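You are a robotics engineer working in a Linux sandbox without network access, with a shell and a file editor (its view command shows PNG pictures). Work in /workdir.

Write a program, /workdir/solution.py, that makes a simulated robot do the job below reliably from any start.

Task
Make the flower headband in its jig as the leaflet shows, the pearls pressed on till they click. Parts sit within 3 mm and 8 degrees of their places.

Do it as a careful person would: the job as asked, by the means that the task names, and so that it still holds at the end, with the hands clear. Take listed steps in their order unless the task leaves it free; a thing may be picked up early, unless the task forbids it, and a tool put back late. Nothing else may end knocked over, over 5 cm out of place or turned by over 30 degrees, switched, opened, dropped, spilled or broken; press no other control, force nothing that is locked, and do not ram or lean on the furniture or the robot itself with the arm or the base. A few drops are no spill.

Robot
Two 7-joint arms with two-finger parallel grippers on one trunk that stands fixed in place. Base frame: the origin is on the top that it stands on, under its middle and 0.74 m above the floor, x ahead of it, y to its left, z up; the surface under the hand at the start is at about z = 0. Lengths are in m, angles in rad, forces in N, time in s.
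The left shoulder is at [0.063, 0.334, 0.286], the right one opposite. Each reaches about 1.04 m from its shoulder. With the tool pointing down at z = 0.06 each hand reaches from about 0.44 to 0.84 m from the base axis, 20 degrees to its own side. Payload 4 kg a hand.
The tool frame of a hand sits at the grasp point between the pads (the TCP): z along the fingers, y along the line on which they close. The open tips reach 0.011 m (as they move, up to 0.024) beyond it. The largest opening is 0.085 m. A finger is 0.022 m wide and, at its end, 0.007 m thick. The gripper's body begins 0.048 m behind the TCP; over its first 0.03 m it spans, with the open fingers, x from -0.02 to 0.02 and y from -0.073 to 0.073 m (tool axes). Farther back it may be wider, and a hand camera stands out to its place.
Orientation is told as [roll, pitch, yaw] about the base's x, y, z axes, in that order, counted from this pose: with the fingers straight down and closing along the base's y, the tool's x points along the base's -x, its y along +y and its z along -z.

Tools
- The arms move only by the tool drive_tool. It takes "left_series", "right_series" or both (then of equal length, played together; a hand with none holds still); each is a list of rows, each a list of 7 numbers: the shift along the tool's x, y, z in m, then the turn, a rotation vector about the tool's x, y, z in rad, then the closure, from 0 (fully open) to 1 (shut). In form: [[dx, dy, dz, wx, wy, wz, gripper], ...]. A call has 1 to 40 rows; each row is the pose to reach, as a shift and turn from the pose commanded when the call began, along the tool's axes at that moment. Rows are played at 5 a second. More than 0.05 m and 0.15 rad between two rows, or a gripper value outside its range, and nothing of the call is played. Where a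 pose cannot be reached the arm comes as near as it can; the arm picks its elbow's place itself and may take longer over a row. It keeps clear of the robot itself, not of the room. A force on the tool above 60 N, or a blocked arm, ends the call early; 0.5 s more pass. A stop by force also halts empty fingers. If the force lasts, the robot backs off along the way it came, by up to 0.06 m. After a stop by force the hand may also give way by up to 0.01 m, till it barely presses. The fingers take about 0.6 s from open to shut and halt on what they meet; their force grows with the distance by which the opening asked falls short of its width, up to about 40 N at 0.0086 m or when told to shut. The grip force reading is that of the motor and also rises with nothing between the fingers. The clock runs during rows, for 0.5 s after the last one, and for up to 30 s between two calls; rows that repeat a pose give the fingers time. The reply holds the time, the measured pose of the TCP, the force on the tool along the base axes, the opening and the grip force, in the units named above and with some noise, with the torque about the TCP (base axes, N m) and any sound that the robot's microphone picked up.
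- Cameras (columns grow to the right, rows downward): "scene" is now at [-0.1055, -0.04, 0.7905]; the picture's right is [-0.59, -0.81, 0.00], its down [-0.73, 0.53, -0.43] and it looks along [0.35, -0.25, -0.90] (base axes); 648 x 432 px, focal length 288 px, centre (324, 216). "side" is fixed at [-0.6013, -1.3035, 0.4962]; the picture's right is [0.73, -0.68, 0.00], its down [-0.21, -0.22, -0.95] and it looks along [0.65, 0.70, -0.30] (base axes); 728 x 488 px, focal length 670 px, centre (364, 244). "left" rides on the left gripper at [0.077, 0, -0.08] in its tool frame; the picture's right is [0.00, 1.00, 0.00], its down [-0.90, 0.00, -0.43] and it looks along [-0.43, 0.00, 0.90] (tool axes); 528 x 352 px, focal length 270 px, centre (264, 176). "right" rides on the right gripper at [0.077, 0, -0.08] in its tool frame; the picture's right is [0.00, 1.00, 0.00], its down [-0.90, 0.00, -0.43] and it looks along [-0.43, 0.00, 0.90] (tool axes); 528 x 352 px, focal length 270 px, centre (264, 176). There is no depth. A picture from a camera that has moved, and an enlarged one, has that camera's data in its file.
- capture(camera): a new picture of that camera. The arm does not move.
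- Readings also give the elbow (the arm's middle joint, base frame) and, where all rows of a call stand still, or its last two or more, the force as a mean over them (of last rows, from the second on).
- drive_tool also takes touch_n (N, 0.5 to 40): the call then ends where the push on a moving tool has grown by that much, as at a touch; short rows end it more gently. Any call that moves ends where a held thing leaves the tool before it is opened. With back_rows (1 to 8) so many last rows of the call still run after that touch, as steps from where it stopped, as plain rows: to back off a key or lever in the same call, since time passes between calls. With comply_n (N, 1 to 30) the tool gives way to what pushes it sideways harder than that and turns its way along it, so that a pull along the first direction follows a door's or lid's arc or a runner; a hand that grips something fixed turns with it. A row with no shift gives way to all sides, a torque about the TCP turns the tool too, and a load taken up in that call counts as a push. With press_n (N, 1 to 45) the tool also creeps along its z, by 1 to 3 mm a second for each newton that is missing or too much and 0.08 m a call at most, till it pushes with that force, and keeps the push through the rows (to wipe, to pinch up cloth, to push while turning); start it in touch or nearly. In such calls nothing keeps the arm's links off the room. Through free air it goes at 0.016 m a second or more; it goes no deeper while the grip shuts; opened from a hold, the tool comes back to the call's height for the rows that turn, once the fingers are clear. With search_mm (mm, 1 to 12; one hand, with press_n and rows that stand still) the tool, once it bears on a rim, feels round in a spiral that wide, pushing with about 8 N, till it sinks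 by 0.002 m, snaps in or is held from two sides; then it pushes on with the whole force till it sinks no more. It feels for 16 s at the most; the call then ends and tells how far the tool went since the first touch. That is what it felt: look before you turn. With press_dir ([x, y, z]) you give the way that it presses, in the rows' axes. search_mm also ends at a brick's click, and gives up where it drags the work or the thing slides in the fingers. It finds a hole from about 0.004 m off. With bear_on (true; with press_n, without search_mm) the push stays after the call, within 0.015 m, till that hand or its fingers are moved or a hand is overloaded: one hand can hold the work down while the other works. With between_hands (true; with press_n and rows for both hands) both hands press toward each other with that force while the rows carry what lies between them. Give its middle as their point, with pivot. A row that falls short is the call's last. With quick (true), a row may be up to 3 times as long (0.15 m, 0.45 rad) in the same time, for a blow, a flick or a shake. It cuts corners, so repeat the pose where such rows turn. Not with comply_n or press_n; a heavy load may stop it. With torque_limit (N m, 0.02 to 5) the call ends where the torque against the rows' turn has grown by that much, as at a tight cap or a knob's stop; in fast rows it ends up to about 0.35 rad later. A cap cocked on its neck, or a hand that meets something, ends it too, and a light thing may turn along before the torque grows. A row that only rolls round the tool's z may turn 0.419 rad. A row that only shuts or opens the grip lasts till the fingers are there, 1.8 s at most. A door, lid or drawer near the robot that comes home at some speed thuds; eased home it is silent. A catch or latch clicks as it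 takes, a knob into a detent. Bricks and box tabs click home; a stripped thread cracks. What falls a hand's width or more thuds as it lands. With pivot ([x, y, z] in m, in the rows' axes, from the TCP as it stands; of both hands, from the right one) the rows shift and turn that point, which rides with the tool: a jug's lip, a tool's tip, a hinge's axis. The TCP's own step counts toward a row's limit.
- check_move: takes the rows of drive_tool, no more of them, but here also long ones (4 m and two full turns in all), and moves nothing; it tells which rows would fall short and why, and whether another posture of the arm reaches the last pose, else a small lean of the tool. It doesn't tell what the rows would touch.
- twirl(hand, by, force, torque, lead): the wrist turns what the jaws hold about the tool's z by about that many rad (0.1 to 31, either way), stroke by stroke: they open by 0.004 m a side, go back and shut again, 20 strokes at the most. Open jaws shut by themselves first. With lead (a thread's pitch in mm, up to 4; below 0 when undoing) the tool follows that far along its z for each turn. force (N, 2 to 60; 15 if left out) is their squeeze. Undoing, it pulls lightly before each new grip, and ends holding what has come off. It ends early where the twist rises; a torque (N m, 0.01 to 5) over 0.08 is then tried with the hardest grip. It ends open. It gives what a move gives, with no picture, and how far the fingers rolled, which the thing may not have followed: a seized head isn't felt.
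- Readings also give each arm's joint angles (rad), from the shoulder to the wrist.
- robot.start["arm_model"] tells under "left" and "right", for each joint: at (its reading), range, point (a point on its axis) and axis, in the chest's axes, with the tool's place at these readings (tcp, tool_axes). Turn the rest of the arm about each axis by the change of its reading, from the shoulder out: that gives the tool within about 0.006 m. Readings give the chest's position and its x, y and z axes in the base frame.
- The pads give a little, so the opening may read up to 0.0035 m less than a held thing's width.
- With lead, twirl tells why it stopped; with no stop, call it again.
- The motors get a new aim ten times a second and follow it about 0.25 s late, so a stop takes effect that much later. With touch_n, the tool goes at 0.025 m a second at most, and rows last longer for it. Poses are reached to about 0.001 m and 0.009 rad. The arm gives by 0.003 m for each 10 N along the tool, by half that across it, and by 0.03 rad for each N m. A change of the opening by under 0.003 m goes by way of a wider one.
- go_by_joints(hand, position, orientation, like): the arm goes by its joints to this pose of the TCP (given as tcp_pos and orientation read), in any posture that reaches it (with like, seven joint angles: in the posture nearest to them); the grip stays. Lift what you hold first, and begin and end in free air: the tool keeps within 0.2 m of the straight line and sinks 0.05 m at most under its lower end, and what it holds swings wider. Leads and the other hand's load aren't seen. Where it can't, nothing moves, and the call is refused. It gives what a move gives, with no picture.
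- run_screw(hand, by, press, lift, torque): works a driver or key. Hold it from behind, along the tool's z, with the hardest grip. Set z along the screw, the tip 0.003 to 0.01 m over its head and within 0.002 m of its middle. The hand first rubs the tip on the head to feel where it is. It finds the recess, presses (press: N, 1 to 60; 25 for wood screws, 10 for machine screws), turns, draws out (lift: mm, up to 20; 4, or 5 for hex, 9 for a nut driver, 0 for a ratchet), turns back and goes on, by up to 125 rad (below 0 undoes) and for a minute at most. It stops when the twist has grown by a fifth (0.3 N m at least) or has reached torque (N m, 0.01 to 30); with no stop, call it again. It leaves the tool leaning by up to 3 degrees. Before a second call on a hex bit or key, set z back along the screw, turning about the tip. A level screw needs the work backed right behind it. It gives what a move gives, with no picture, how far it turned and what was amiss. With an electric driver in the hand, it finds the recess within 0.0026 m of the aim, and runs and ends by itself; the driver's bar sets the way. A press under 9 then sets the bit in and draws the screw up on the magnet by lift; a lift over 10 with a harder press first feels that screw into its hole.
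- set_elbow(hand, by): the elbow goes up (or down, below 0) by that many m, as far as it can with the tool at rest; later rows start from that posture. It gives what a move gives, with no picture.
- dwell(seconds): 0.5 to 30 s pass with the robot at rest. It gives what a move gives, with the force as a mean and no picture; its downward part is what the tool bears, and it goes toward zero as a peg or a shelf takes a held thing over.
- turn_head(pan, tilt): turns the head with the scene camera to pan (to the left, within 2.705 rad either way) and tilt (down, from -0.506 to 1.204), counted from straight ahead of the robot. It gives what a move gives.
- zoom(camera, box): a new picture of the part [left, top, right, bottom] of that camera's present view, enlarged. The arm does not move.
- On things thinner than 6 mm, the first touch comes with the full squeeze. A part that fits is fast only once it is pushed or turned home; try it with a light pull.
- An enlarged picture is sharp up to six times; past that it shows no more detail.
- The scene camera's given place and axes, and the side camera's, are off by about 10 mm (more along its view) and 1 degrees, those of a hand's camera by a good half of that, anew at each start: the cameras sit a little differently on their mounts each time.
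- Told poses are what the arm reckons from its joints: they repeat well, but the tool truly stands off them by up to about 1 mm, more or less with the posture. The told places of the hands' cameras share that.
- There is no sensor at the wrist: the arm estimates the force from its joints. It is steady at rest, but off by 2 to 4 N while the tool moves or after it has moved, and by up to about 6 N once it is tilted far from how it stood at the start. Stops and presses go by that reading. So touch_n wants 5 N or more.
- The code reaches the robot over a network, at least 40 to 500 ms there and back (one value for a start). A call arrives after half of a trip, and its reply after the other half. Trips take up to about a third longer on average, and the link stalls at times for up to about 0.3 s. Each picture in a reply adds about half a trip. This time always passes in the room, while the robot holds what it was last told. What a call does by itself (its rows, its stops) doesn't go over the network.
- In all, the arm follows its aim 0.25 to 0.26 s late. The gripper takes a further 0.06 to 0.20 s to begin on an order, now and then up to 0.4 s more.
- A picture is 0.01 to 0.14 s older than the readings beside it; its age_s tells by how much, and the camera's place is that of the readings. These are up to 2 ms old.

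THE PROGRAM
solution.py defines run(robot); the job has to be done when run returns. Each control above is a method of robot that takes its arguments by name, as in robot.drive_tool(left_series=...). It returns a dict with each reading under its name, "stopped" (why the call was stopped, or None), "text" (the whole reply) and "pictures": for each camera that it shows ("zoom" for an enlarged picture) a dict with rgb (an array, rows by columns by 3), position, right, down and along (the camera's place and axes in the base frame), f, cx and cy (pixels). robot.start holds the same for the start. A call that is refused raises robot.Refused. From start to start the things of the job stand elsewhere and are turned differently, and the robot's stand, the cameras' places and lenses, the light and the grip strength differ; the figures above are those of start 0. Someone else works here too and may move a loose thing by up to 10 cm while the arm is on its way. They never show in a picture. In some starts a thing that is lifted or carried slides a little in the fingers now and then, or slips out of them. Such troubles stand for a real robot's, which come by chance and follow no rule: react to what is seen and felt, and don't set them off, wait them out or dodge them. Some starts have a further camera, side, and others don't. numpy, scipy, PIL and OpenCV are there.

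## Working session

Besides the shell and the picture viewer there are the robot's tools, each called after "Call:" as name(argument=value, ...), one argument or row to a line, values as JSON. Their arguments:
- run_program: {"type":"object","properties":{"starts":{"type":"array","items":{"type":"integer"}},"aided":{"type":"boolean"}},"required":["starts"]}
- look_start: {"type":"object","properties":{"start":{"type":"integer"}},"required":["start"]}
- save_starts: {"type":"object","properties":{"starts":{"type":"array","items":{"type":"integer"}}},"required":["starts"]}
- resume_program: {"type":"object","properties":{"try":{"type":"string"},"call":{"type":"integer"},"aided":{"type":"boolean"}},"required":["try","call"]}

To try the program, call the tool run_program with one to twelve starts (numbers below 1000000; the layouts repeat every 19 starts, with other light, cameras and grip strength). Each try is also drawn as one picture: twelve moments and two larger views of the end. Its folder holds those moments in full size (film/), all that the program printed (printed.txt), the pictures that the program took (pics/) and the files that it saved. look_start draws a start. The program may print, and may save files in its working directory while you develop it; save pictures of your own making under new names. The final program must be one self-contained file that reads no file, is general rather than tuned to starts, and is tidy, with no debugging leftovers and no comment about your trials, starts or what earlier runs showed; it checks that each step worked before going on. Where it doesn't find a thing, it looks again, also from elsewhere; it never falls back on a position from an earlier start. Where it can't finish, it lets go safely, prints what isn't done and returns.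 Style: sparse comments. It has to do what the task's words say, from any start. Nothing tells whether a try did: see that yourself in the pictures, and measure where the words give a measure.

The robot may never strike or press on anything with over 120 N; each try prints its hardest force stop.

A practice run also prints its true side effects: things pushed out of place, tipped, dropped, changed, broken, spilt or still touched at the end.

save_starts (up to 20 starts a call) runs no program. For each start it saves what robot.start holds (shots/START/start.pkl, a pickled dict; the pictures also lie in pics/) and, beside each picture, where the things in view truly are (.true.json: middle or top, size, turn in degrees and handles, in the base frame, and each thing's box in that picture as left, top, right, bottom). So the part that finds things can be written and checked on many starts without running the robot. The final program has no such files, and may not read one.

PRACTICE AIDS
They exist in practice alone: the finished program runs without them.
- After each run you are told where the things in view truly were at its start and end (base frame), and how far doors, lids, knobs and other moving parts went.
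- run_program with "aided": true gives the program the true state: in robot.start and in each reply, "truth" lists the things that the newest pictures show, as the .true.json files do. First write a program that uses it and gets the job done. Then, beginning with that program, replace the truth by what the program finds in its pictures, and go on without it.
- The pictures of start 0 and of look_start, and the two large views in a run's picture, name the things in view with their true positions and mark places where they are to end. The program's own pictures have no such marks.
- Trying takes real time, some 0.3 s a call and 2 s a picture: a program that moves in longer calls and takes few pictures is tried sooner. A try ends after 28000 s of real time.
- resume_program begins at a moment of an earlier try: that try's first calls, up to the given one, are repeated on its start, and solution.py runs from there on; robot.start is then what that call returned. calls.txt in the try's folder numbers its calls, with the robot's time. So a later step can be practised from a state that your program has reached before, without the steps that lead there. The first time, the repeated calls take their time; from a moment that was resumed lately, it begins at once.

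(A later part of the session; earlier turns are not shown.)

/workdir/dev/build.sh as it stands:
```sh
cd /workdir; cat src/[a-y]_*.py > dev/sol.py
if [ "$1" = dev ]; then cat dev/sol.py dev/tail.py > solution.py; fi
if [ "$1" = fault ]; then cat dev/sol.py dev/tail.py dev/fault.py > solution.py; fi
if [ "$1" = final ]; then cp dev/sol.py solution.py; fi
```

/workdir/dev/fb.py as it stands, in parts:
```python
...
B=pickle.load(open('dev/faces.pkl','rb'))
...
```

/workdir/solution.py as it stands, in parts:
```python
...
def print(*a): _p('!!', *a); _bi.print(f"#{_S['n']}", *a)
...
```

```bash
cd /workdir; sed -n 200,624p src/f_job.py
```

```text
        yield
        self.dismissed = []
        for y, x in itertools.product((0, -0.2, 0.2, -0.4, 0.4), (-0.12, 0.08)):
            centre = apply(self.room.jig, [x, y, 0])
            for arm in sorted(self.able_arms(), key=lambda arm: abs(norm((centre - arm.shoulder)[:2]) - 0.42)):
                if self.go_see(arm, centre, 0.3, sight=(0, -0.15)):
                    self.note(arm.look(), centre, 0.22)
                    break
            yield

    def locate(self, kind, post):
        """Follows the leads, and looks ever more widely, till a hand's camera has measured such a part."""
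        for _ in itertools.chain([None], self.wider_looks()):
            for _ in range(6):
                pose = self.inspect(kind, post, self.leads[kind].pop(0)[1]) if self.leads[kind] else None
                if pose is not None:
                    return pose
        raise Trouble(f'no {kind} part was found')

    def inspect(self, kind, post, rough):
        options = self.room.choices(self.able_arms(), kind, rough, grips_for(kind), self.goals(kind, post),
                                    np.empty((0, 4)), self.busy)
        for arm in dict.fromkeys([arm for arm, _, _ in options[:1]] + self.able_arms()):
            if self.go_see(arm, rough[:3, 3], 0.3 if kind == 'band' else 0.21, sight=(0, -0.25)):
                break
        else:
            return None
        whole = arm.look()
        self.note(whole, rough[:3, 3], 0.16)
        near = self.spot(kind, whole, rough[:3, 3], 0.2 if kind == 'band' else 0.14)
        for _, guess in sorted(near, key=lambda lead: norm((lead[1] - rough)[:2, 3]) - 0.2 * min(lead[0], 0.6))[:4]:
            if norm(step_to(whole.hand[0], arm.pose)) > 0.02:
                break
            self.drop_leads(kind, guess)
            view = arm.look(guess[:3, 3], radius_of(kind) + 0.012)
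            pose = self.measure(kind, view, guess, 0.005 if kind == 'band' else 0.003, depth=0.015)
            if kind == 'pearl' and (pose is None or not self.on_pedestal(kind, pose)):
                pose = self.study_pearl(arm, view, guess)
            elif kind in RINGS and (pose is None or tilt_of(pose) > deg(6)):
                pose = self.study_ring(kind, arm, view, guess)
            if pose is not None:
                self.boards = boards_near(whole, pose[:3, 3])
                return self.squared(kind, resting(kind, pose))
            self.dismissed.append((kind, guess[:3, 3]))
        return None

    def side_views(self, arm, point, radius):
        twists = np.copysign(1, arm.present_twist()) * np.array([2.1, 0, -2.1])
        return [arm.look(point, radius) for twist in twists if self.go_see(arm, point, 0.19, sight=(0, 0), twist=twist)]

    def study_ring(self, kind, arm, view, guess):
        """Measures a ring that may lean on something, from all sides."""
        centres = [view.at_height(guess[:3, 3], z) for z in (0.015, 0.042)]
        fit = max((ring_posture(kind, [view], centre, self.covers(kind, centre)) for centre in centres), key=lambda fit: fit.share)
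        if fit.share < 0.55:
            return None
        centre = fit.pose[:3, 3]
        fit = ring_posture(kind, [view] + self.side_views(arm, centre, radius_of(kind) + 0.015), centre, self.covers(kind, centre))
        return fit.pose if fit.share > 0.6 else None

    def study_pearl(self, arm, view, guess):
        centre = find_ball(view, guess[:3, 3], 0.005)
        return None if centre is None else pearl_posture([view] + self.side_views(arm, centre, 0.025), centre)

    def covers(self, kind, point):
        return [(centre, radius + 0.001) for centre, radius in self.flowers() if centre[2] > point[2] + foot_of(kind) + 0.003]

    def measure(self, kind, view, pose, reach, also_covered=(), **options):
        return measure(kind, view, pose, reach, self.covers(kind, pose[:3, 3]) + list(also_covered), **options)

    # ---- what goes where

    def on_pedestal(self, kind, pose):
        return abs(pose[2, 3] - foot_of(kind) - PEDESTAL) < 0.003 and norm((pose - self.room.jig)[:2, 3]) > 0.12

    def squared(self, kind, pose):
        """Rings are held in line with the way they lay on their board: turns the frame to that petal."""
        if kind not in RINGS:
            return pose
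        if self.board_yaw is None:
            self.board_yaw = yaw_of(pose)
        turns = like_turns(kind)
        return pose @ frame(yaw=turns[np.argmin(abs(wrap(yaw_of(pose) + turns - self.board_yaw, FLATS)))])

    def goals(self, kind, post):
        if kind == 'band':
            return [self.room.jig]
        layer = sum(part.post == post for part in self.made)
        seat = post_foot(post) + UP * (BAND_H + RING_H * layer + foot_of(kind))
        return [self.room.jig @ frame(seat, yaw=PETAL_YAW + a) for a in like_turns(kind)]

    def flowers(self):
        return [(apply(self.room.jig, place[:3, 3]) + UP * foot_of(kind), radius_of(kind)) for kind, _, place in self.made[1:]]

    def obstacles(self, kind):
        """What the fingers must miss, as discs: x, y, top and radius."""
        edge, out = plate_edges(30)
        on_jig = [((x, y, PIN_H), PIN_R) for x, y in PINS] + [(p, 0.006) for p in edge - 0.006 * out]
        if kind != 'band':
            on_jig += [(post_foot(post) + UP * BAND_H, PAD_R) for post in POSTS]
            on_jig += [(post_foot(post) + UP * height, POST_R) for post, (_, height) in POSTS.items()]
            on_jig += [(p + UP * BAND_H, 0.003) for p in ARC_R * heading(np.linspace(-ARC_END, ARC_END, 50))]
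        discs = [(apply(self.room.jig, centre), radius) for centre, radius in on_jig]
        discs += self.flowers() + [(p, 0.002) for p in self.boards] + [(p, 0.005) for p in self.pedestals]
        return np.array([[*centre, radius] for centre, radius in discs])

    def plan(self, kind, pose, goals, grips=None):
        grips = grips or grips_for(kind, self.on_pedestal(kind, pose))
        tried = []
        for arm, grip, goal in self.room.choices(self.able_arms(), kind, pose, grips, goals, self.obstacles(kind), self.busy):
            pick, put = pose @ grip.hold, goal @ grip.hold
            if sum(other is arm for other, _, _ in tried) >= 15 or any(
                    other is arm and norm(step_to(a, pick)) + norm(step_to(b, put)) < 0.3 for other, a, b in tried):
                continue
            tried.append((arm, pick, put))
            if self.busy not in (None, arm):
                self.park(self.busy)
            there = self.room.routes(arm, arm.aim, shifted(pick, UP * HOVER), hand_spheres(grip.gape), arm.present_twist())
            high, over = carrying(kind, pose) @ grip.hold, carrying(kind, goal) @ grip.hold
            back = self.room.routes(arm, high, over, hand_spheres(grip.width, inv(grip.hold) if kind == 'band' else None))
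            if there and back and arm.can_follow(there[0] + [pick, pick, high] + back[0] + [put, put]):
                return arm, grip, inv(self.room.jig) @ goal
        raise Trouble('no hand can take it to its place')

    # ---- one step

    def do_step(self, kind, post):
        self.room.failed, misses, drags = [], [], []
        for _ in range(16):
            pose = self.whereabouts = self.locate(kind, post)
            point = pose[:3, 3]
            missed = sum(norm(point - other) < 0.01 for other in misses)
            tried = [way for other, way in drags if norm(point - other) < 0.003]
            try:
                if self.has_fallen(kind, pose) and missed + 2 * self.is_hemmed_in(kind, pose) > 2 * len(tried) + 1:
                    drags.append((point, self.drag_clear(kind, pose, tried)))
                    self.recover(kind)
                elif kind == 'pearl' and tilt_of(pose) > deg(30):
                    self.stand_up(pose)
                elif kind == 'band' and missed > 1:
                    self.bring_nearer(pose)
                else:
                    return self.put_on(kind, post, pose)
            except (Trouble, self.robot.Refused) as trouble:
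                print(f'{kind} ({post}): {trouble}; looking again')
                misses.append(point)
                self.recover(kind)
        raise Trouble(f'the {kind} part would not go on')

    def put_on(self, kind, post, pose):
        arm, grip, place = self.plan(kind, pose, self.goals(kind, post))
        self.pick(kind, arm, grip, pose)
        self.whereabouts = arm.jig @ place
        if kind == 'band':
            self.lay(kind, arm, arm.jig)
        else:
            self.thread(kind, post, arm, arm.jig @ place)
        if kind != 'pearl':
            self.straighten(Placed(kind, post, place))
        self.made.append(Placed(kind, post, place))

    def recover(self, kind):
        """Frees the hand, notes where to look for the part, and looks over what is already made."""
        self.free_hand(kind)
        x, y, z = self.whereabouts[:3, 3]
        self.dismissed = []
        self.add_lead(kind, np.inf, frame([x, y, min(z, PEDESTAL)], yaw=yaw_of(self.whereabouts)))
        if self.busy is not None and norm((self.whereabouts - self.room.jig)[:2, 3]) < 0.15:
            with suppress(Trouble):
                self.check_all()

    def free_hand(self, kind):
        """Sets down what the hand holds and draws back."""
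        arm = self.busy
        if arm is not None and arm.held is not None:
            with suppress(Trouble):
                if arm.is_holding():
                    self.set_down(kind, arm)
            self.whereabouts = arm.pose @ arm.held
            arm.let_go()
        if arm is not None and arm.aim[2, 3] < 0.1:
            arm.rise(HOVER)

    def set_down(self, kind, arm):
        """Lowers what the hand holds till it rests; over the jig, in the free middle of the band."""
        part = arm.pose @ arm.held
        if kind != 'band' and norm((part - arm.jig)[:2, 3]) < 0.15:
            arm.go(carrying(kind, part) @ inv(arm.held), 0.01)
            part = frame(apply(arm.jig, SPARE_SPOT), part[:3, :3])
            arm.go(carrying(kind, part) @ inv(arm.held), 0.02)
        arm.rise(foot_of(kind) - (arm.pose @ arm.held)[2, 3], 0.003, touch_n=6)

    def grasp(self, kind, arm, grip, pose):
        arm.opening = grip.gape
        if not self.travel(arm, shifted(pose @ grip.hold, UP * HOVER)):
            raise Trouble('no way to it')
        pose = self.measure(kind, arm.look(pose[:3, 3], radius_of(kind) + 0.008), pose, 0.003)
        if pose is None:
            raise Trouble('it no longer lies where it did')
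        pick = pose @ grip.hold
        self.room.failed.append(pick)
        if not (arm.go(shifted(pick, UP * 0.03), 0.02) and arm.go(shifted(pick, UP * 0.018), 0.01)
                and arm.go(pick, 0.004, touch_n=8)):
            raise Trouble('the fingers met something')
        off = step_to(arm.pose, pick)
        arm.take(grip._replace(hold=grip.hold @ frame([-off[0], 0, -off[2]])))
        self.room.failed.pop()

    def pick(self, kind, arm, grip, pose):
        self.grasp(kind, arm, grip, pose)
        if self.on_pedestal(kind, pose):
            self.pedestals.append(np.r_[pose[:2, 3], PEDESTAL])
        arm.rise(0.008, 0.004)
        arm.go(carrying(kind, arm.aim @ arm.held) @ inv(arm.held), 0.015)

    def look_in_hand(self, kind, arm, view=None):
        """Measures how the part has slid or turned in the fingers."""
        expected = arm.pose @ arm.held
        view = view or arm.look(expected[:3, 3], radius_of(kind) + 0.012)
        pose = self.measure(kind, view, expected, 0.006, free=kind != 'band')
        if pose is None:
            return
        if kind != 'band':
            # In the hand's shade a part looks a little smaller, and so farther, than it is.
            sight = (pose[:3, 3] - view.eye) / norm(pose[:3, 3] - view.eye)
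            pose = shifted(pose, -sight * np.clip(sight @ (pose - expected)[:3, 3], 0.0004, 0.0016))
        arm.held = inv(arm.pose) @ pose

    def lay(self, kind, arm, goal):
        if not self.travel(arm, carrying(kind, goal) @ inv(arm.held), band=arm.held if kind == 'band' else None):
            raise Trouble('no way to its place')
        if kind == 'band':
            self.look_in_hand(kind, arm)
        seat = goal @ inv(arm.held)
        for height in (0.028, 0.018):
            arm.go(shifted(seat, UP * height), 0.01)
        arm.go(shifted(seat, UP * 0.0005), 0.002, touch_n=7)
        arm.let_go()
        arm.rise(HOVER)

    def relay(self, kind, pose, arm, grip, place):
        """Moves a part to where it is to be taken up again."""
        self.pick(kind, arm, grip, pose)
        self.whereabouts = arm.jig @ place
        self.lay(kind, arm, self.whereabouts)
        self.add_lead(kind, np.inf, frame(self.whereabouts[:3, 3], yaw=yaw_of(self.whereabouts)))

    def bring_nearer(self, pose):
        """Lays the band where a hand can take it in a grip that also reaches the jig."""
        discs, grips = self.obstacles('band'), grips_for('band')
        keep_off = self.room.columns + [(*self.room.jig[:2, 3], 0.125, 0)]
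        spots = [spot for spot in bare_spots(self.busy.look(), pose)
                 if all(norm(spot[:2, 3] - (x, y)) > radius + radius_of('band') for x, y, radius, _ in keep_off)
                 and len(self.room.choices(self.able_arms(), 'band', spot, grips, [self.room.jig], discs, None)) > 5]
        self.relay('band', pose, *self.plan('band', pose, spots or [pose]))

    def post_shift(self, arm, post, view, hand_disc):
        """How far the post stands off its place, judged by the ring or the pad round it."""
        kind, _, place = [part for part in self.made if part.post in (post, 'jig')][-1]
        pose = self.measure(kind, view, arm.jig @ place, 0.004, [hand_disc], depth=0.002)
        if pose is None:
            raise Trouble('its post is not to be seen')
        foot = apply(inv(place), post_foot(post) + UP * place[2, 3])
        return (apply(pose, foot) - apply(arm.jig @ place, foot)) * (1, 1, 0)

    def thread(self, kind, post, arm, goal):
        over = carrying(kind, goal) @ inv(arm.held)
        if not (self.travel(arm, shifted(over, 0.022 * heading(yaw_of(over @ DOWN)))) or self.travel(arm, over)):
            raise Trouble('no way to its post')
        lookout, foot = arm.aim, goal[2, 3] - foot_of(kind)
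        tip = JIG_TOP + POSTS[post][1] - foot
        arm.heard = ''
        for feel in (False, True, True):
            view = arm.look((goal + arm.pose @ arm.held)[:3, 3] / 2, 0.042)
            self.look_in_hand(kind, arm, view)
            shift = self.post_shift(arm, post, view, ((arm.pose @ arm.held)[:3, 3], radius_of(kind) + 0.002))
            seat = shifted(goal, shift) @ inv(arm.held)
            fingertips = apply(seat, [(side * FINGER_HALF, 0, tip_reach(arm.width)) for side in (1, -1)])
            low = max(foot - fingertips[:, 2].min() + 0.001, 0.001)
            if low > tip - 0.0035:
                raise Trouble('it has slid too far up the fingers')
            for height in (0.013, 0.008, 0.003):
                arm.go(shifted(seat, UP * (tip + height)), 0.015)
            arm.go(shifted(seat, UP * low), 0.0015, touch_n=10)
            threaded = seat[2, 3] + min(low + 0.002, tip - 0.0025)
            if feel and arm.pose[2, 3] > threaded:
                arm.drive([arm.aim] * 2, press_n=8, search_mm=4)
            if arm.pose[2, 3] < threaded:
                break
            arm.go(shifted(seat, UP * (tip + 0.013)), 0.005)
            arm.go(lookout, 0.015)
        else:
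            raise Trouble('it would not go onto its post')
        # The band has play in the jig: the part on the post draws it back to its place.
        arm.go(shifted(arm.aim, UP * max(seat[2, 3] + low - arm.aim[2, 3], 0) - shift), 0.001)
        if kind == 'pearl':
            self.click(arm, goal)
        arm.let_go()
        arm.rise(HOVER)

    def click(self, arm, goal):
        """Presses the pearl home, taking a fresh grip if the fingers were in the way."""
        for _ in range(3):
            if 'snap' not in arm.heard:
                arm.rise((goal - arm.aim @ arm.held)[2, 3] - 0.005, 0.0015, touch_n=14)
            if 'snap' in arm.heard:
                arm.rise((goal - arm.aim @ arm.held)[2, 3])
                return
            arm.let_go()
            arm.go(shifted(goal, UP * 0.001) @ arm.grip.hold, 0.002)
            arm.take(arm.grip)
        arm.let_go()
        raise Trouble('it did not click')

    # ---- parts that have fallen

    def has_fallen(self, kind, pose):
        posts = apply(self.room.jig, [post_foot(post) for post in POSTS])
        mounted = self.on_pedestal(kind, pose) or norm((posts - pose[:3, 3])[:, :2]).min() < 0.003
        return kind != 'band' and not (mounted and tilt_of(pose) < deg(10))

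    def is_hemmed_in(self, kind, pose):
        pose, discs = frame(pose[:3, 3]) if kind == 'pearl' else pose, self.obstacles(kind)
        upright_grips = grips_for(kind)[::len(LEANS)]
        return tilt_of(pose) > deg(25) or all(grip_room(kind, pose, grip, discs) < 0.0015 for grip in upright_grips)

    def drag_clear(self, kind, pose, tried):
        """Draws a part away from what it lies against, or over onto its face; tells which way."""
        start = frame(pose[:3, 3])
        inward = (self.room.jig - start)[:3, 3] * (1, 1, 0)
        liked = 0.008 * inward / (norm(inward) + 0.01) - 0.04 * sum(tried)
        for stroke, grips in drags_for(kind, pose, self.obstacles(kind), liked)[:8]:
            with suppress(Trouble):
                arm, grip, _ = self.plan(kind, start, [shifted(start, stroke)], grips)
                break
        else:
            return np.zeros(3)
        top, arm.opening = start @ grip.hold, 0
        if self.travel(arm, shifted(top, UP * HOVER)) and arm.go(shifted(top, UP * 0.012), 0.015):
            arm.go(shifted(top, UP * -0.003), 0.002, touch_n=5)
            arm.drive([arm.aim] * 3 + line(arm.aim, shifted(arm.aim, stroke), 0.0015), press_n=6)
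        return stroke / norm(stroke)

    def stand_up(self, pose):
        """Lays a fallen pearl in the middle of the band, tipping it toward upright on the way."""
        lying = frame(apply(pose, -BALL_DROP * UP), yaw=np.arctan2(-pose[1, 2], -pose[0, 2]))
        spots = [frame(apply(self.room.jig, SPARE_SPOT + UP * 0.0072), yaw=yaw_of(lying) + a) for a in like_turns('pearl')]
        untried = all(norm((T - pose)[:2, 3]) > 0.02 for T in self.room.failed)
        for lean in deg([-12, 0, 12, -18, 18, 24]):
            grip, tip = tipping_grip(lean), frame(rotation=turn([0, min(TIP_OVER - lean, tilt_of(pose)), 0]))
            if untried and grip_room('pearl', lying, grip, self.obstacles('pearl')) > 0.002:
                with suppress(Trouble):
                    arm, grip, place = self.plan('pearl', lying, [spot @ tip for spot in spots], [grip])
                    break
        else:
            # Lying across its present line, it may be in better reach.
            arm, grip, place = self.plan('pearl', lying, spots[5:8] + spots[17:20])
        as_seen = inv(lying) @ pose
        self.relay('pearl', pose, arm, grip._replace(hold=inv(as_seen) @ grip.hold), place @ as_seen)

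    # ---- checking

    def observe(self, part):
        """Measures a part in its place."""
        kind, _, place = part
        arm, goal = self.busy, self.busy.jig @ place
        view = arm.look(apply(goal, [0.01 * (kind == 'band'), 0, 0]), radius_of(kind) + 0.008)
        pose = self.measure(kind, view, goal, 0.004, needed=0.5 if kind == 'pearl' else 0.68)
        if pose is None or norm((pose - goal)[:3, 3]) > 0.008:
            raise Trouble(f'the {kind} part is not in its place')
        return min((pose @ frame(yaw=a) for a in like_turns(kind)), key=lambda T: abs(yaw_of(inv(goal) @ T)))

    def observe_band(self):
        arm, rings = self.busy, self.made[1:4]
        self.go_see(arm, apply(arm.jig, [0.02, 0, 0]), 0.21, sight=(0, -0.25))
        pose = self.observe(Placed('band', 'jig', frame()))
        if len(rings) < 2 or tilt_of(pose) > deg(2.5):
            return pose
        # The flowers hide the pads, and tell the band's turn better than what is left of its outline.
        wanted = np.array([part.place[:3, 3] for part in rings]) * (1, 1, 0)
        seen = apply(inv(arm.jig), [self.observe(part)[:3, 3] for part in rings]) * (1, 1, 0)
        spokes = wanted - wanted.mean(0)
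        yaw = np.arctan2(np.cross(spokes, seen)[:, 2].sum(), np.sum(spokes * seen))
        return arm.jig @ frame(seen.mean(0) - turn(UP * yaw) @ wanted.mean(0), yaw=yaw)

    def straighten(self, part):
        """Slides or turns a part true in its place if need be; tells whether it had to."""
        kind, _, place = part
        for attempt in range(5):
            pose = self.observe_band() if kind == 'band' else self.observe(part)
            looker = self.busy
            if sits_right(kind, inv(looker.jig @ place) @ pose, 1 + 0.12 * attempt):
                return attempt > 0
            arm, grip, _ = self.plan(kind, pose, [self.room.jig @ place])
            self.grasp(kind, arm, grip, pose)
            if kind == 'band':
                arm.held = inv(arm.pose) @ arm.jig @ inv(looker.jig) @ pose
            else:
                self.look_in_hand(kind, arm)
            arm.go(shifted(arm.jig @ place, UP * 0.0003) @ inv(arm.held), 0.001, touch_n=12)
            arm.let_go()
            arm.rise(HOVER)
        raise Trouble(f'the {kind} part would not sit true')

    def check_all(self):
        try:
            for _ in range(3):
                if not any(self.straighten(part) for part in self.made):
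                    return
        finally:
            if self.busy is not None and self.busy.held is not None:
                self.busy.let_go()
                self.busy.rise(HOVER)


def run(robot):
    job = Job(robot)
    try:
        job.make()
    except (Trouble, robot.Refused) as trouble:
        left = ', '.join(f'{kind} ({post})' for kind, post in job.todo) or 'the last check'
        print(f'Stopped: {trouble}. Not done: {left}')
    with suppress(Trouble, robot.Refused):
        if job.busy is not None:
            job.park(job.busy)
```

```bash
cd /workdir; cat dev/fb.py; echo ------; cat dev/y4.py; echo ------; cat dev/tail.py; echo ------; cat dev/fault.py; echo ------; cat dev/exp_roll.py; ls runs | tail -5; ls dev
```

```text
from dbg import *
B=pickle.load(open('dev/faces.pkl','rb'))
def view_of(b):
    v=View({**b['pic'],'rgb':cv2.imdecode(b['pic']['rgb'],-1)},b['grey']); v.pose=b['vp']; v.hand=b['hand']; return v
def face(b,half=0.011,step=0.0001):
    v=view_of(b); x,y=np.meshgrid(*[np.arange(-half,half,step)]*2)
    px=v.project(apply(b['pose'],np.stack([x,y,0*x+RING_H/2],-1)))
    return np.clip(np.stack([v.sample(k,px)**2 for k in range(3)],-1)*160,0,255).astype(np.uint8)
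------
from fb import *
def sc(v,pose,r):
    near=np.array([(x,y,0) for x in range(-6,7) for y in range(-6,7)])[:,None]*0.00025+UP*RING_H/2
    i,o=(v.project(apply(pose,near+(r+d)*circle(36))) for d in (-0.0003,0.0003))
    return np.percentile(v.contrast('any',i,o),20,axis=1).max()
R=[]
for b in B:
    v=view_of(b)
    if abs(b['tilt']-90)<30: continue
    a,c=sc(v,b['pose'],0.00365),sc(v,b['pose'],0.0029)
    R.append((b['tilt']>90,a/c,a,c,b['r'],b['n'],b['kind'],b['tilt']))
for fl in (False,True):
    S=sorted([r for r in R if r[0]==fl],key=lambda r:r[1]*(1 if fl else -1))
    print(fl,len(S),np.percentile([r[1] for r in S],[5,50,95]),np.percentile([r[2] for r in S],[0,5,50,95,100]))
    for r in S[:6]: print('  ',np.round(r[1:4],3),*r[4:])
------


# ======== development logging only
import pickle as _pk, time as _tm, traceback as _tb, sys as _sys, builtins as _bi
np.set_printoptions(precision=2, suppress=True, linewidth=220)
_LOG = []; _S = {'tag': '', 'truth': [], 't': 0, 'n': 0}; _OUT = open('log.txt', 'w', buffering=1)
def _p(*a): _bi.print(*a, file=_OUT)
def print(*a): _p('!!', *a); _bi.print(f"#{_S['n']}", *a)
_NAMES = {'band': 'headband', 'green': 'leaf ring', 'pink': 'large petal ring', 'white': 'small petal ring', 'yellow': 'small petal ring', 'blue': 'medium petal ring', 'purple': 'medium petal ring', 'pearl': 'snap pearl', 'ball': 'snap pearl'}
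def _near(kind, p):
    c = [t for t in _S['truth'] if t['name'] == _NAMES.get(kind)]
    if not c: return None, None
    t = min(c, key=lambda t: norm(np.array(t['centre']) - p)); q = np.array(t['centre'])
    if kind == 'band': q = q - 0.022 * heading(deg(t['yaw'] + 90)) - [0, 0, .019]
    return t, q
def _truth(kind, p):
    t, q = _near(kind, p)
    return f" | truth d={(p - q) * 1000} yaw={t['yaw']} tilt={t['tilt']}" if t else ''
class _Spy:
    def __init__(s, r): s._r = r; s.start = r.start; s.Refused = r.Refused; s.n = 0
    def __getattr__(s, name):
        def call(**kw):
            try: r = getattr(s._r, name)(**kw)
            except s.Refused as e: _p(f'  refused {name}: {e}'); raise
            s.n += 1; _S['n'] = s.n
            _S['truth'] = r.get('truth', _S['truth']); _S['t'] = r.get('time_s', _S['t'])
            who = _sys._getframe(2).f_code.co_name
            if name == 'drive_tool':
                h = 'left' if 'left_series' in kw else 'right'; opts = {k: v for k, v in kw.items() if 'series' not in k}
                odd = [l for l in r['text'].split('\n') if ' out of reach' in l or 'heard' in l or 'short' in l or 'search' in l or 'felt' in l]
                _p(f"  #{s.n} t={r['time_s']} {h[0]} n={len(kw[h + '_series'])} p={np.array(r[h + '_tcp_pos']) * 1000} w={r[h + '_width'] * 1000:.1f} F={r[h + '_ft_force']} q={np.array(r[h + '_joint angles'])} el={np.array(r[h + '_elbow'])} {opts or ''} {r['stopped'] or ''} {odd or ''}")
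                if 'search_mm' in kw: _p(r['text'])
            elif name == 'check_move':
                if 'every row is in' not in r['text']: _p(f"  #{s.n} check: {r['text'][:300]}")
            elif name in ('zoom', 'capture'):
                p = r['pictures']['zoom' if name == 'zoom' else kw['camera']]
                _LOG.append((f"{_S['tag']} {who}", kw['camera'], {**p, 'rgb': cv2.imencode('.png', p['rgb'])[1]}, {'call': s.n, 'truth': _S['truth']})); _p(f"  #{s.n} pic {len(_LOG) - 1} {kw['camera']} {who}")
            else: _p(f"  #{s.n} {name} {kw} {r['stopped']}")
            return r
        return call
_refine = refine; _measure = measure; _FITS = []
def _vid(v): return next((i for i, l in list(enumerate(_LOG))[::-1] if np.allclose(l[2]['position'], v.told[:3, 3]) and l[2]['f'] == v.f), None)
def refine(kind, views, pose, spread, *a, **k):
    before = [v.pose.copy() for v in views]
    f = _refine(kind, views, pose, spread, *a, **k); d = step_to(pose, f.pose); who = _sys._getframe(1).f_code.co_name
    _S.setdefault('shares', []).append(round(float(f.share), 2))
    if who == 'measure': return f
    _FITS.append(dict(kind=kind, who=who, views=[(_vid(v), b, v.hand) for v, b in zip(views, before)], pose=pose, spread=spread, a=a, k=k, out=tuple(f)))
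    _p(f"    fit{len(_FITS) - 1} {who} {kind} x{len(views)} p={f.pose[:3, 3] * 1000} yaw={np.degrees(yaw_of(f.pose)):.1f} d={d[:3] * 1000} {np.degrees(d[3:])} share={f.share:.2f}", f.fix * 1000 if len(f.fix) else '', _truth(kind, f.pose[:3, 3]))
    return f
def measure(kind, view, pose, *a, **k):
    _S['shares'] = []; who = _sys._getframe(2).f_code.co_name
    r = _measure(kind, view, pose, *a, **k); q = pose if r is None else r; d = step_to(pose, q)
    _FITS.append(dict(kind=kind, who=who, views=[(_vid(view), view.pose.copy(), view.hand)], pose=pose, spread=None, a=a, k=k, out=(q, 0 if r is None else 1)))
    _p(f"    fit{len(_FITS) - 1} {who} {kind} {'NONE ' if r is None else ''}p={q[:3, 3] * 1000} yaw={np.degrees(yaw_of(q)):.1f} tilt={np.degrees(tilt_of(q)):.1f} d={d[:3] * 1000} {np.degrees(d[3:])} shares={_S['shares']}", _truth(kind, q[:3, 3]))
    return r
def _wrap(cls, name, before=None, after=None):
    fn = getattr(cls, name)
    def w(self, *a, **k):
        if before: before(self, *a, **k)
        r = fn(self, *a, **k)
        if after: after(self, r, *a, **k)
        return r
    setattr(cls, name, w)
def _step(job, kind, post):
    _S['tag'] = kind; _p(f"== {kind} {post} t={_S['t']} call={job.robot.n} leads", [(round(float(s), 2), *(p[:2, 3] * 1000).round().astype(int).tolist()) for s, p in job.leads[kind]])
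_wrap(Job, 'do_step', _step)
_wrap(Job, 'plan', after=lambda job, c, kind, pose, *a: _p(f"  plan {c[0].side} lean={np.degrees(tilt_of(c[1].hold @ DOWN)):.0f} hold={c[1].hold[:3, 3] * 1000} w={c[1].width} twist={np.degrees(c[0].twist(pose @ c[1].hold)):.0f}->{np.degrees(c[0].twist(job.room.jig @ c[2] @ c[1].hold)):.0f}"))
def _where(job, kind, pose):
    t, q = _near(kind, pose[:3, 3])
    return f"at {apply(inv(job.room.jig), pose[:3, 3]) * 1000} tilt {np.degrees(tilt_of(pose)):.0f}" + (f" (true {t['tilt']}, off {(pose[:3, 3] - q) * 1000})" if t else '')
_wrap(Job, 'drag_clear', after=lambda job, r, kind, pose, tried: print('dragged', kind, _where(job, kind, pose), 'way', job.room.jig[:3, :3].T @ r))
_wrap(Job, 'locate', after=lambda job, r, kind, post: job.has_fallen(kind, r) and print('found', kind, _where(job, kind, r)))
_wrap(Job, 'straighten', after=lambda job, r, part: r and print('straightened', part.kind, part.post))
_wrap(Arm, 'go', after=lambda arm, r, pose, *a, **k: _p(f"      err={(arm.pose[:3, 3] - pose[:3, 3]) * 1000} {np.degrees(step_to(pose, arm.pose)[3:])}"))
def _score(job):
    jig = job.room.jig; out = []; level = {p: 0 for p in POSTS}
    for kind, post in [('band', None)] + STEPS:
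        goal = jig[:3, 3] if kind == 'band' else apply(jig, post_foot(post) + UP * (BAND_H + RING_H * level[post] + foot_of(kind)))
        if post: level[post] += 1
        t, q = _near(kind, goal)
        if not t: out.append(f'{kind}:?'); continue
        dy = 0 if kind == 'pearl' else np.degrees(wrap(deg(t['yaw']) - yaw_of(jig) + pi / 2, 2 * pi / (RINGS[kind].petals if post else 1)))
        out.append(f"{kind[:3]} {norm((q - goal)[:2]) * 1000:.1f}/{(q - goal)[2] * 1000:.0f}/{dy:.0f}/{t['tilt']}")
    return '; '.join(out)
_run = run
def run(robot):
    t0 = _tm.time(); c0 = _tm.process_time(); jobs = []
    _wrap(Job, 'make', lambda job: jobs.append(job))
    spy = _Spy(robot)
    try:
        _run(spy)
        if 'truth' in robot.start:
            spy.capture(camera='scene'); print('SCORE', _score(jobs[0]))
    except BaseException:
        _p(_tb.format_exc()); raise
    finally:
        j = jobs[0]
        _pk.dump(dict(log=_LOG, fits=_FITS, grey={**{a.side: a.grey for a in j.arms}, 'scene': j.scene_grey}, fix={a.side: a.fix for a in j.arms}, jig=j.room.jig, leaflet=j.room.leaflet), open('log.pkl', 'wb'))
        print(f'END todo={len(j.todo)} real={_tm.time() - t0:.0f}s cpu={_tm.process_time() - c0:.0f}s')
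------


# ======== development only: made-up troubles, to exercise the recoveries
import zlib as _zl, collections as _co
_F = {'rng': None, 'done': _co.Counter(), 'mode': None}
_RATE = {'band': 0.0, 'pearl': 0.75, 'yellow': 0.6, 'white': 0.6}; _OTHER = 0.25; _MOST = 2
_MODES = ['early', 'way', 'late', 'late', 'late']
_pick = Job.pick
def _fpick(job, kind, arm, grip, pose):
    _pick(job, kind, arm, grip, pose)
    if _F['rng'] is None: _F['rng'] = np.random.default_rng(_zl.crc32(job.robot.start['pictures']['scene']['rgb'].tobytes()))
    rng, key = _F['rng'], job.todo[0]; _F['mode'] = None
    if _sys._getframe(1).f_code.co_name == 'relay': return
    if _F['done'][key] < (1 if kind == 'pearl' else _MOST) and rng.random() < _RATE.get(kind, _OTHER):
        _F['mode'] = rng.choice(_MODES)
        print('FAULT', kind, key[1], _F['mode'])
    _F['done'][key] += 1
Job.pick = _fpick
_drive = Arm.drive
def _fdrive(arm, poses, **k):
    mode, rng = _F['mode'], _F['rng']
    if arm.held is not None and mode in ('early', 'way', 'late'):
        _F['mode'] = None
        n = {'early': 1, 'way': int(rng.integers(1, len(poses))), 'late': len(poses) - int(rng.integers(0, 3))}[mode]
        _drive(arm, poses[:max(n, 1)], **k)
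        arm.opening = arm.grip.width + 0.014
        return _drive(arm, [arm.aim] * 3)
    return _drive(arm, poses, **k)
Arm.drive = _fdrive
_lih = Job.look_in_hand
def _flih(job, kind, arm, view=None):
    _lih(job, kind, arm, view)
    if _F['mode'] == 'down':
        _F['mode'] = None; raise Trouble('made-up')
    if _F['mode'] == 'miss':
        _F['n'] = _F.get('n', 0) + 1
        if _F['n'] % 2 == 0 or kind == 'band': _F['mode'] = None
        arm.held = shifted(arm.held, (0.0045 if kind == 'band' else 0.0026) * heading(_F['rng'].uniform(0, 6.3)))
Job.look_in_hand = _flih
------


# ======== experiment: rolling
import zlib as _zl
def axle_grips(kind, leans):
    if kind == 'pearl':
        return [g for g in grips_for(kind) if abs(g.hold[1, 1]) > 0.999]
    out = []
    for yaw, lean in itertools.product(np.arange(0, 2 * pi - 0.1, FLATS), leans):
        w = RINGS[kind].across
        depth = (RING_H / 2 + 0.0002 - FINGER_HALF * abs(np.sin(lean))) / np.cos(lean)
        out.append(Grip(pointing(np.zeros(3), yaw, lean) @ frame([0, 0, depth - tip_reach(w)]), w, w + 0.012, 0.0002, 0))
    return out
def _roll(job, kind, pose, arm, grip, place, way, short, press):
    job.pick(kind, arm, grip, pose)
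    goal = job.whereabouts = arm.jig @ place
    if not job.travel(arm, carrying(kind, goal) @ inv(arm.held)): raise Trouble('no way to its place')
    seat = goal @ inv(arm.held)
    for height in (0.028, 0.018): arm.go(shifted(seat, UP * height), 0.01)
    arm.go(shifted(seat, UP * -0.001), 0.002, touch_n=5)
    arm.held = None
    if short < 0.009: arm.set_opening(grip.width - short)
    def peek():
        v = arm.look(goal[:3, 3], 0.04); t, q = _near(kind, goal[:3, 3])
        return (t['tilt'], tuple(((q - arm.pose[:3, 3]) @ arm.pose[:3, :3] * 1000).round().tolist())) if t else None
    a = peek()
    arm.drive([arm.aim] * 3 + line(arm.aim, shifted(arm.aim, way), 0.0015), press_n=press, press_dir=(arm.aim[:3, :3].T @ -UP).tolist())
    b = peek()
    arm.let_go(); arm.rise(HOVER)
    c = peek()
    job.add_lead(kind, np.inf, frame(goal[:3, 3]))
    return a, b, c and c[0]
def _make(job):
    rng = np.random.default_rng(_zl.crc32(job.robot.start['pictures']['scene']['rgb'].tobytes()))
    job.survey(); job.do_step(*job.todo[0]); job.todo.pop(0)
    ring = ['yellow', 'white', 'blue', 'green', 'pink', 'purple'][_KINDS.get(int(round(job.robot.start['pictures']['scene']['f'] * 1000)), int(rng.integers(6)))]
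    for kind, count in ((ring, 7), ('pearl', 7)):
        _S['tag'] = kind
        for i in range(count):
            try:
                job.room.failed = []
                pose = job.whereabouts = job.locate(kind, 'middle')
                short, press = rng.choice([0.0012, 0.0025, 0.009], p=[.45, .35, .2]), int(rng.choice([5, 9]))
                t, _ = _near(kind, pose[:3, 3]); before = t and t['tilt']
                if kind == 'pearl':
                    tilt = tilt_of(pose); up = tilt < deg(30)
                    lying = frame(apply(pose, -BALL_DROP * UP), yaw=np.arctan2(-pose[1, 2], -pose[0, 2]))
                    angle = deg(rng.choice([100, 133, 180])) if up else tilt
                    spots = [frame(apply(job.room.jig, SPARE_SPOT + UP * 0.0072), yaw=yaw_of(lying) + a) for a in like_turns('pearl')]
                    spots = [s @ frame([-0.01, 0, 0]) for s in spots]
                    arm, grip, place = job.plan('pearl', lying, spots, axle_grips(kind, None))
                    way = (arm.jig @ place)[:3, 0] * BALL_R * angle
                    seen = inv(lying) @ pose
                    r = _roll(job, kind, pose, arm, grip._replace(hold=inv(seen) @ grip.hold), place @ seen, way, short, press)
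                    print(f'ROLL pearl {before} by {np.degrees(angle):.0f} short {short} press {press} ->', *r)
                elif tilt_of(pose) > deg(10):
                    job.drag_clear(kind, pose, []); job.recover(kind)
                else:
                    lean, final = deg(rng.choice([-12, -18])), deg(rng.choice([45, 55]))
                    grips = axle_grips(kind, [lean]); R = radius_of(kind); tip = final - lean
                    for k in rng.permutation(len(grips)):
                        g = grips[k]; yaw = yaw_of(g.hold @ DOWN)
                        spots = [frame(apply(job.room.jig, SPARE_SPOT + UP * (R * np.sin(tip) + 0.003 * np.cos(tip))), yaw=a) @ frame([-R / 2, 0, 0], turn([0, tip, 0])) @ frame(yaw=-yaw) for a in like_turns('pearl')]
                        with suppress(Trouble):
                            arm, grip, place = job.plan(kind, pose, spots, [g]); break
                    else:
                        print('ROLL no plan', kind); job.relay(kind, pose, *job.plan(kind, pose, [frame(apply(job.room.jig, SPARE_SPOT + UP * 0.003), yaw=a) for a in like_turns('pearl')])); continue
                    way = (arm.jig @ place)[:3, 2] * (1, 1, 0); way *= R / norm(way)
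                    r = _roll(job, kind, pose, arm, grip, place, way, short, press)
                    print(f'ROLL {kind} {before} lean {np.degrees(lean):.0f}->{np.degrees(final):.0f} short {short} press {press} ->', *r)
            except (Trouble, job.robot.Refused) as e:
                print('trouble', kind, e); job.recover(kind)
        if kind != 'pearl':
            with suppress(Trouble):
                job.do_step(kind, 'middle')
Job.make = _make; _KINDS = {}
019_start25
019_start27
019_start32
019_start33
019_start35
__pycache__
a.png
b.png
b1.py
b2.py
b3.py
b4.py
b5.py
bench.pkl
bench2.pkl
bench_make.py
build.sh
bv.py
bw.py
cal003.npy
dbg.py
ed.py
exp1.py
exp_roll.py
faces.pkl
fault.py
fb.py
fitmodel.py
geo.py
jigs.pkl
lay.pkl
lay.py
lg.sh
lib0.py
mech.py
mont.py
o.txt
pb.py
pearls.pkl
scenes0.png
scenes12.png
scenes18.png
scenes6.png
sol.py
sol_old.py
spots.pkl
su.py
t1.py
t10.py
t11.py
t12.py
t13.py
t2.py
t3.py
t4.py
t5.py
t6.py
t7.py
t8.py
t9.py
tail.py
u1.py
u2.py
u3.py
u4.py
u5.py
v1.py
v2.py
v3.py
v4.py
v5.py
v6.py
v7.py
w1.py
w2.py
w3.py
w4.py
w5.py
w6.py
w7.py
w7.sh
w8.py
w9.py
x1.py
x2.py
y1.py
y2.py
y3.py
y4.py
y5.py
y6.py
```

```bash
cd /workdir; export OMP_NUM_THREADS=1; diff -rq src src_v5; sh dev/build.sh final; wc -l solution.py; python3 dev/y4.py; python3 - <<'E'
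import sys; sys.path.insert(0,'dev')
from fb import *
import collections
print(len(B), B[0].keys())
print(collections.Counter((b['kind'], b['tilt']>90) for b in B if abs(b['tilt']-90)>30))
E
cat dev/ed.py
```

```text
1653 solution.py
False 451 [0.01 0.02 0.09] [0.   0.   0.01 0.04 0.06]
   [1.14 0.   0.  ] 17/21 462 white 32
   [1.05 0.01 0.01] 17/24 1460 yellow 31
   [1.05 0.01 0.01] 17/24 1927 yellow 28
   [0.96 0.01 0.01] 17/24 1693 yellow 30
   [0.95 0.01 0.01] 17/24 1227 yellow 23
   [0.81 0.   0.  ] 16/21 76 white 30
True 42 [0.7  1.55 2.47] [0.09 0.22 0.29 0.41 0.52]
   [0.62 0.22 0.36] 19/35 31 white 180
   [0.69 0.22 0.31] 19/35 29 white 180
   [0.7  0.23 0.34] 19/35 27 white 180
   [0.71 0.23 0.33] 19/35 33 white 180
   [0.8  0.24 0.3 ] 19/35 35 white 180
   [0.86 0.24 0.28] 16/23 95 pink 180
497 dict_keys(['r', 'n', 'kind', 'pose', 'tilt', 'pic', 'grey', 'vp', 'hand', 'z'])
Counter({('yellow', False): 143, ('green', False): 79, ('pink', False): 64, ('white', False): 58, ('blue', False): 57, ('purple', False): 50, ('yellow', True): 19, ('white', True): 15, ('pink', True): 3, ('blue', True): 3, ('purple', True): 2})
def sub(f,a,b):
    f='src/'+f; s=open(f).read(); assert s.count(a)==1,(f,a,s.count(a)); open(f,'w').write(s.replace(a,b))
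def between(f,a,b,new):
    f='src/'+f; s=open(f).read(); i=s.index(a); j=s.index(b,i) if b else len(s); open(f,'w').write(s[:i]+new+s[j:])
```

```bash
cd /workdir; cat dev/su.py; for b in 15 16 17; do echo "-- $b"; python3 dev/su.py $b | cut -c1-170; done
```

```text
import re,glob,sys,collections
C=collections.defaultdict(list)
for d in sorted(glob.glob(f'runs/{int(sys.argv[1]):03d}_*')):
    prev=None; plan=None
    for l in open(d+'/log.txt'):
        m=re.match(r'!! found pearl.*tilt (\d+) \(true (\d+)',l)
        if m:
            if prev and plan: C[(prev,plan)].append(int(m[2]))
            prev=int(m[2]); plan=None
        elif l.startswith('  plan') and prev and not plan:
            h=re.search(r'lean=(\d+) hold=\[ *([-\d.]+) +([-\d.]+) +([-\d.]+)',l); plan=(int(h[1]),round(float(h[2])),round(float(h[3])))
            if plan[2]!=0: plan=(plan[0],'plain')
        elif l.startswith('!! ') and ('dragged' in l or 'looking again' in l): prev=None
        elif l.startswith('=='): prev=None
for k in sorted(C,key=str): print(k,C[k])
-- 15
-- 16
(100, (0, -6, 0)) [0]
(100, (0, 0, 0)) [100, 96]
(100, (12, -1, 0)) [100, 100, 96]
(100, (12, 1, 0)) [100]
(133, (0, -6, 0)) [96, 96, 96, 96]
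(96, (0, -6, 0)) [0, 0, 133, 0, 133, 133, 133, 0, 0]
(96, (12, -1, 0)) [96, 96, 96, 96, 96, 96]
(96, (12, 1, 0)) [96]
(96, (6, 'plain')) [100]
-- 17
(100, (0, 0, 0)) [100]
(100, (12, -9, 0)) [0, 0, 0, 0]
(100, (6, 'plain')) [100, 96]
(133, (0, -6, 0)) [133, 96]
(133, (0, 0, 0)) [133]
(133, (12, -2, 0)) [100]
(133, (12, -9, 0)) [133, 133, 180, 133, 100, 180, 133, 133, 133, 180, 133, 180]
(133, (6, 'plain')) [133, 133, 133, 133, 133, 133, 96, 133]
(133, (6, 3, 0)) [133]
(180, (12, -1, 0)) [180]
(180, (12, -9, 0)) [96, 96, 96, 96, 96, 96]
(180, (6, 'plain')) [96]
(96, (0, 0, 0)) [96]
(96, (12, -9, 0)) [0, 0, 0, 0, 0, 0, 0, 0, 0, 0, 0]
(96, (6, 'plain')) [133, 96, 96, 96, 96, 96]
```

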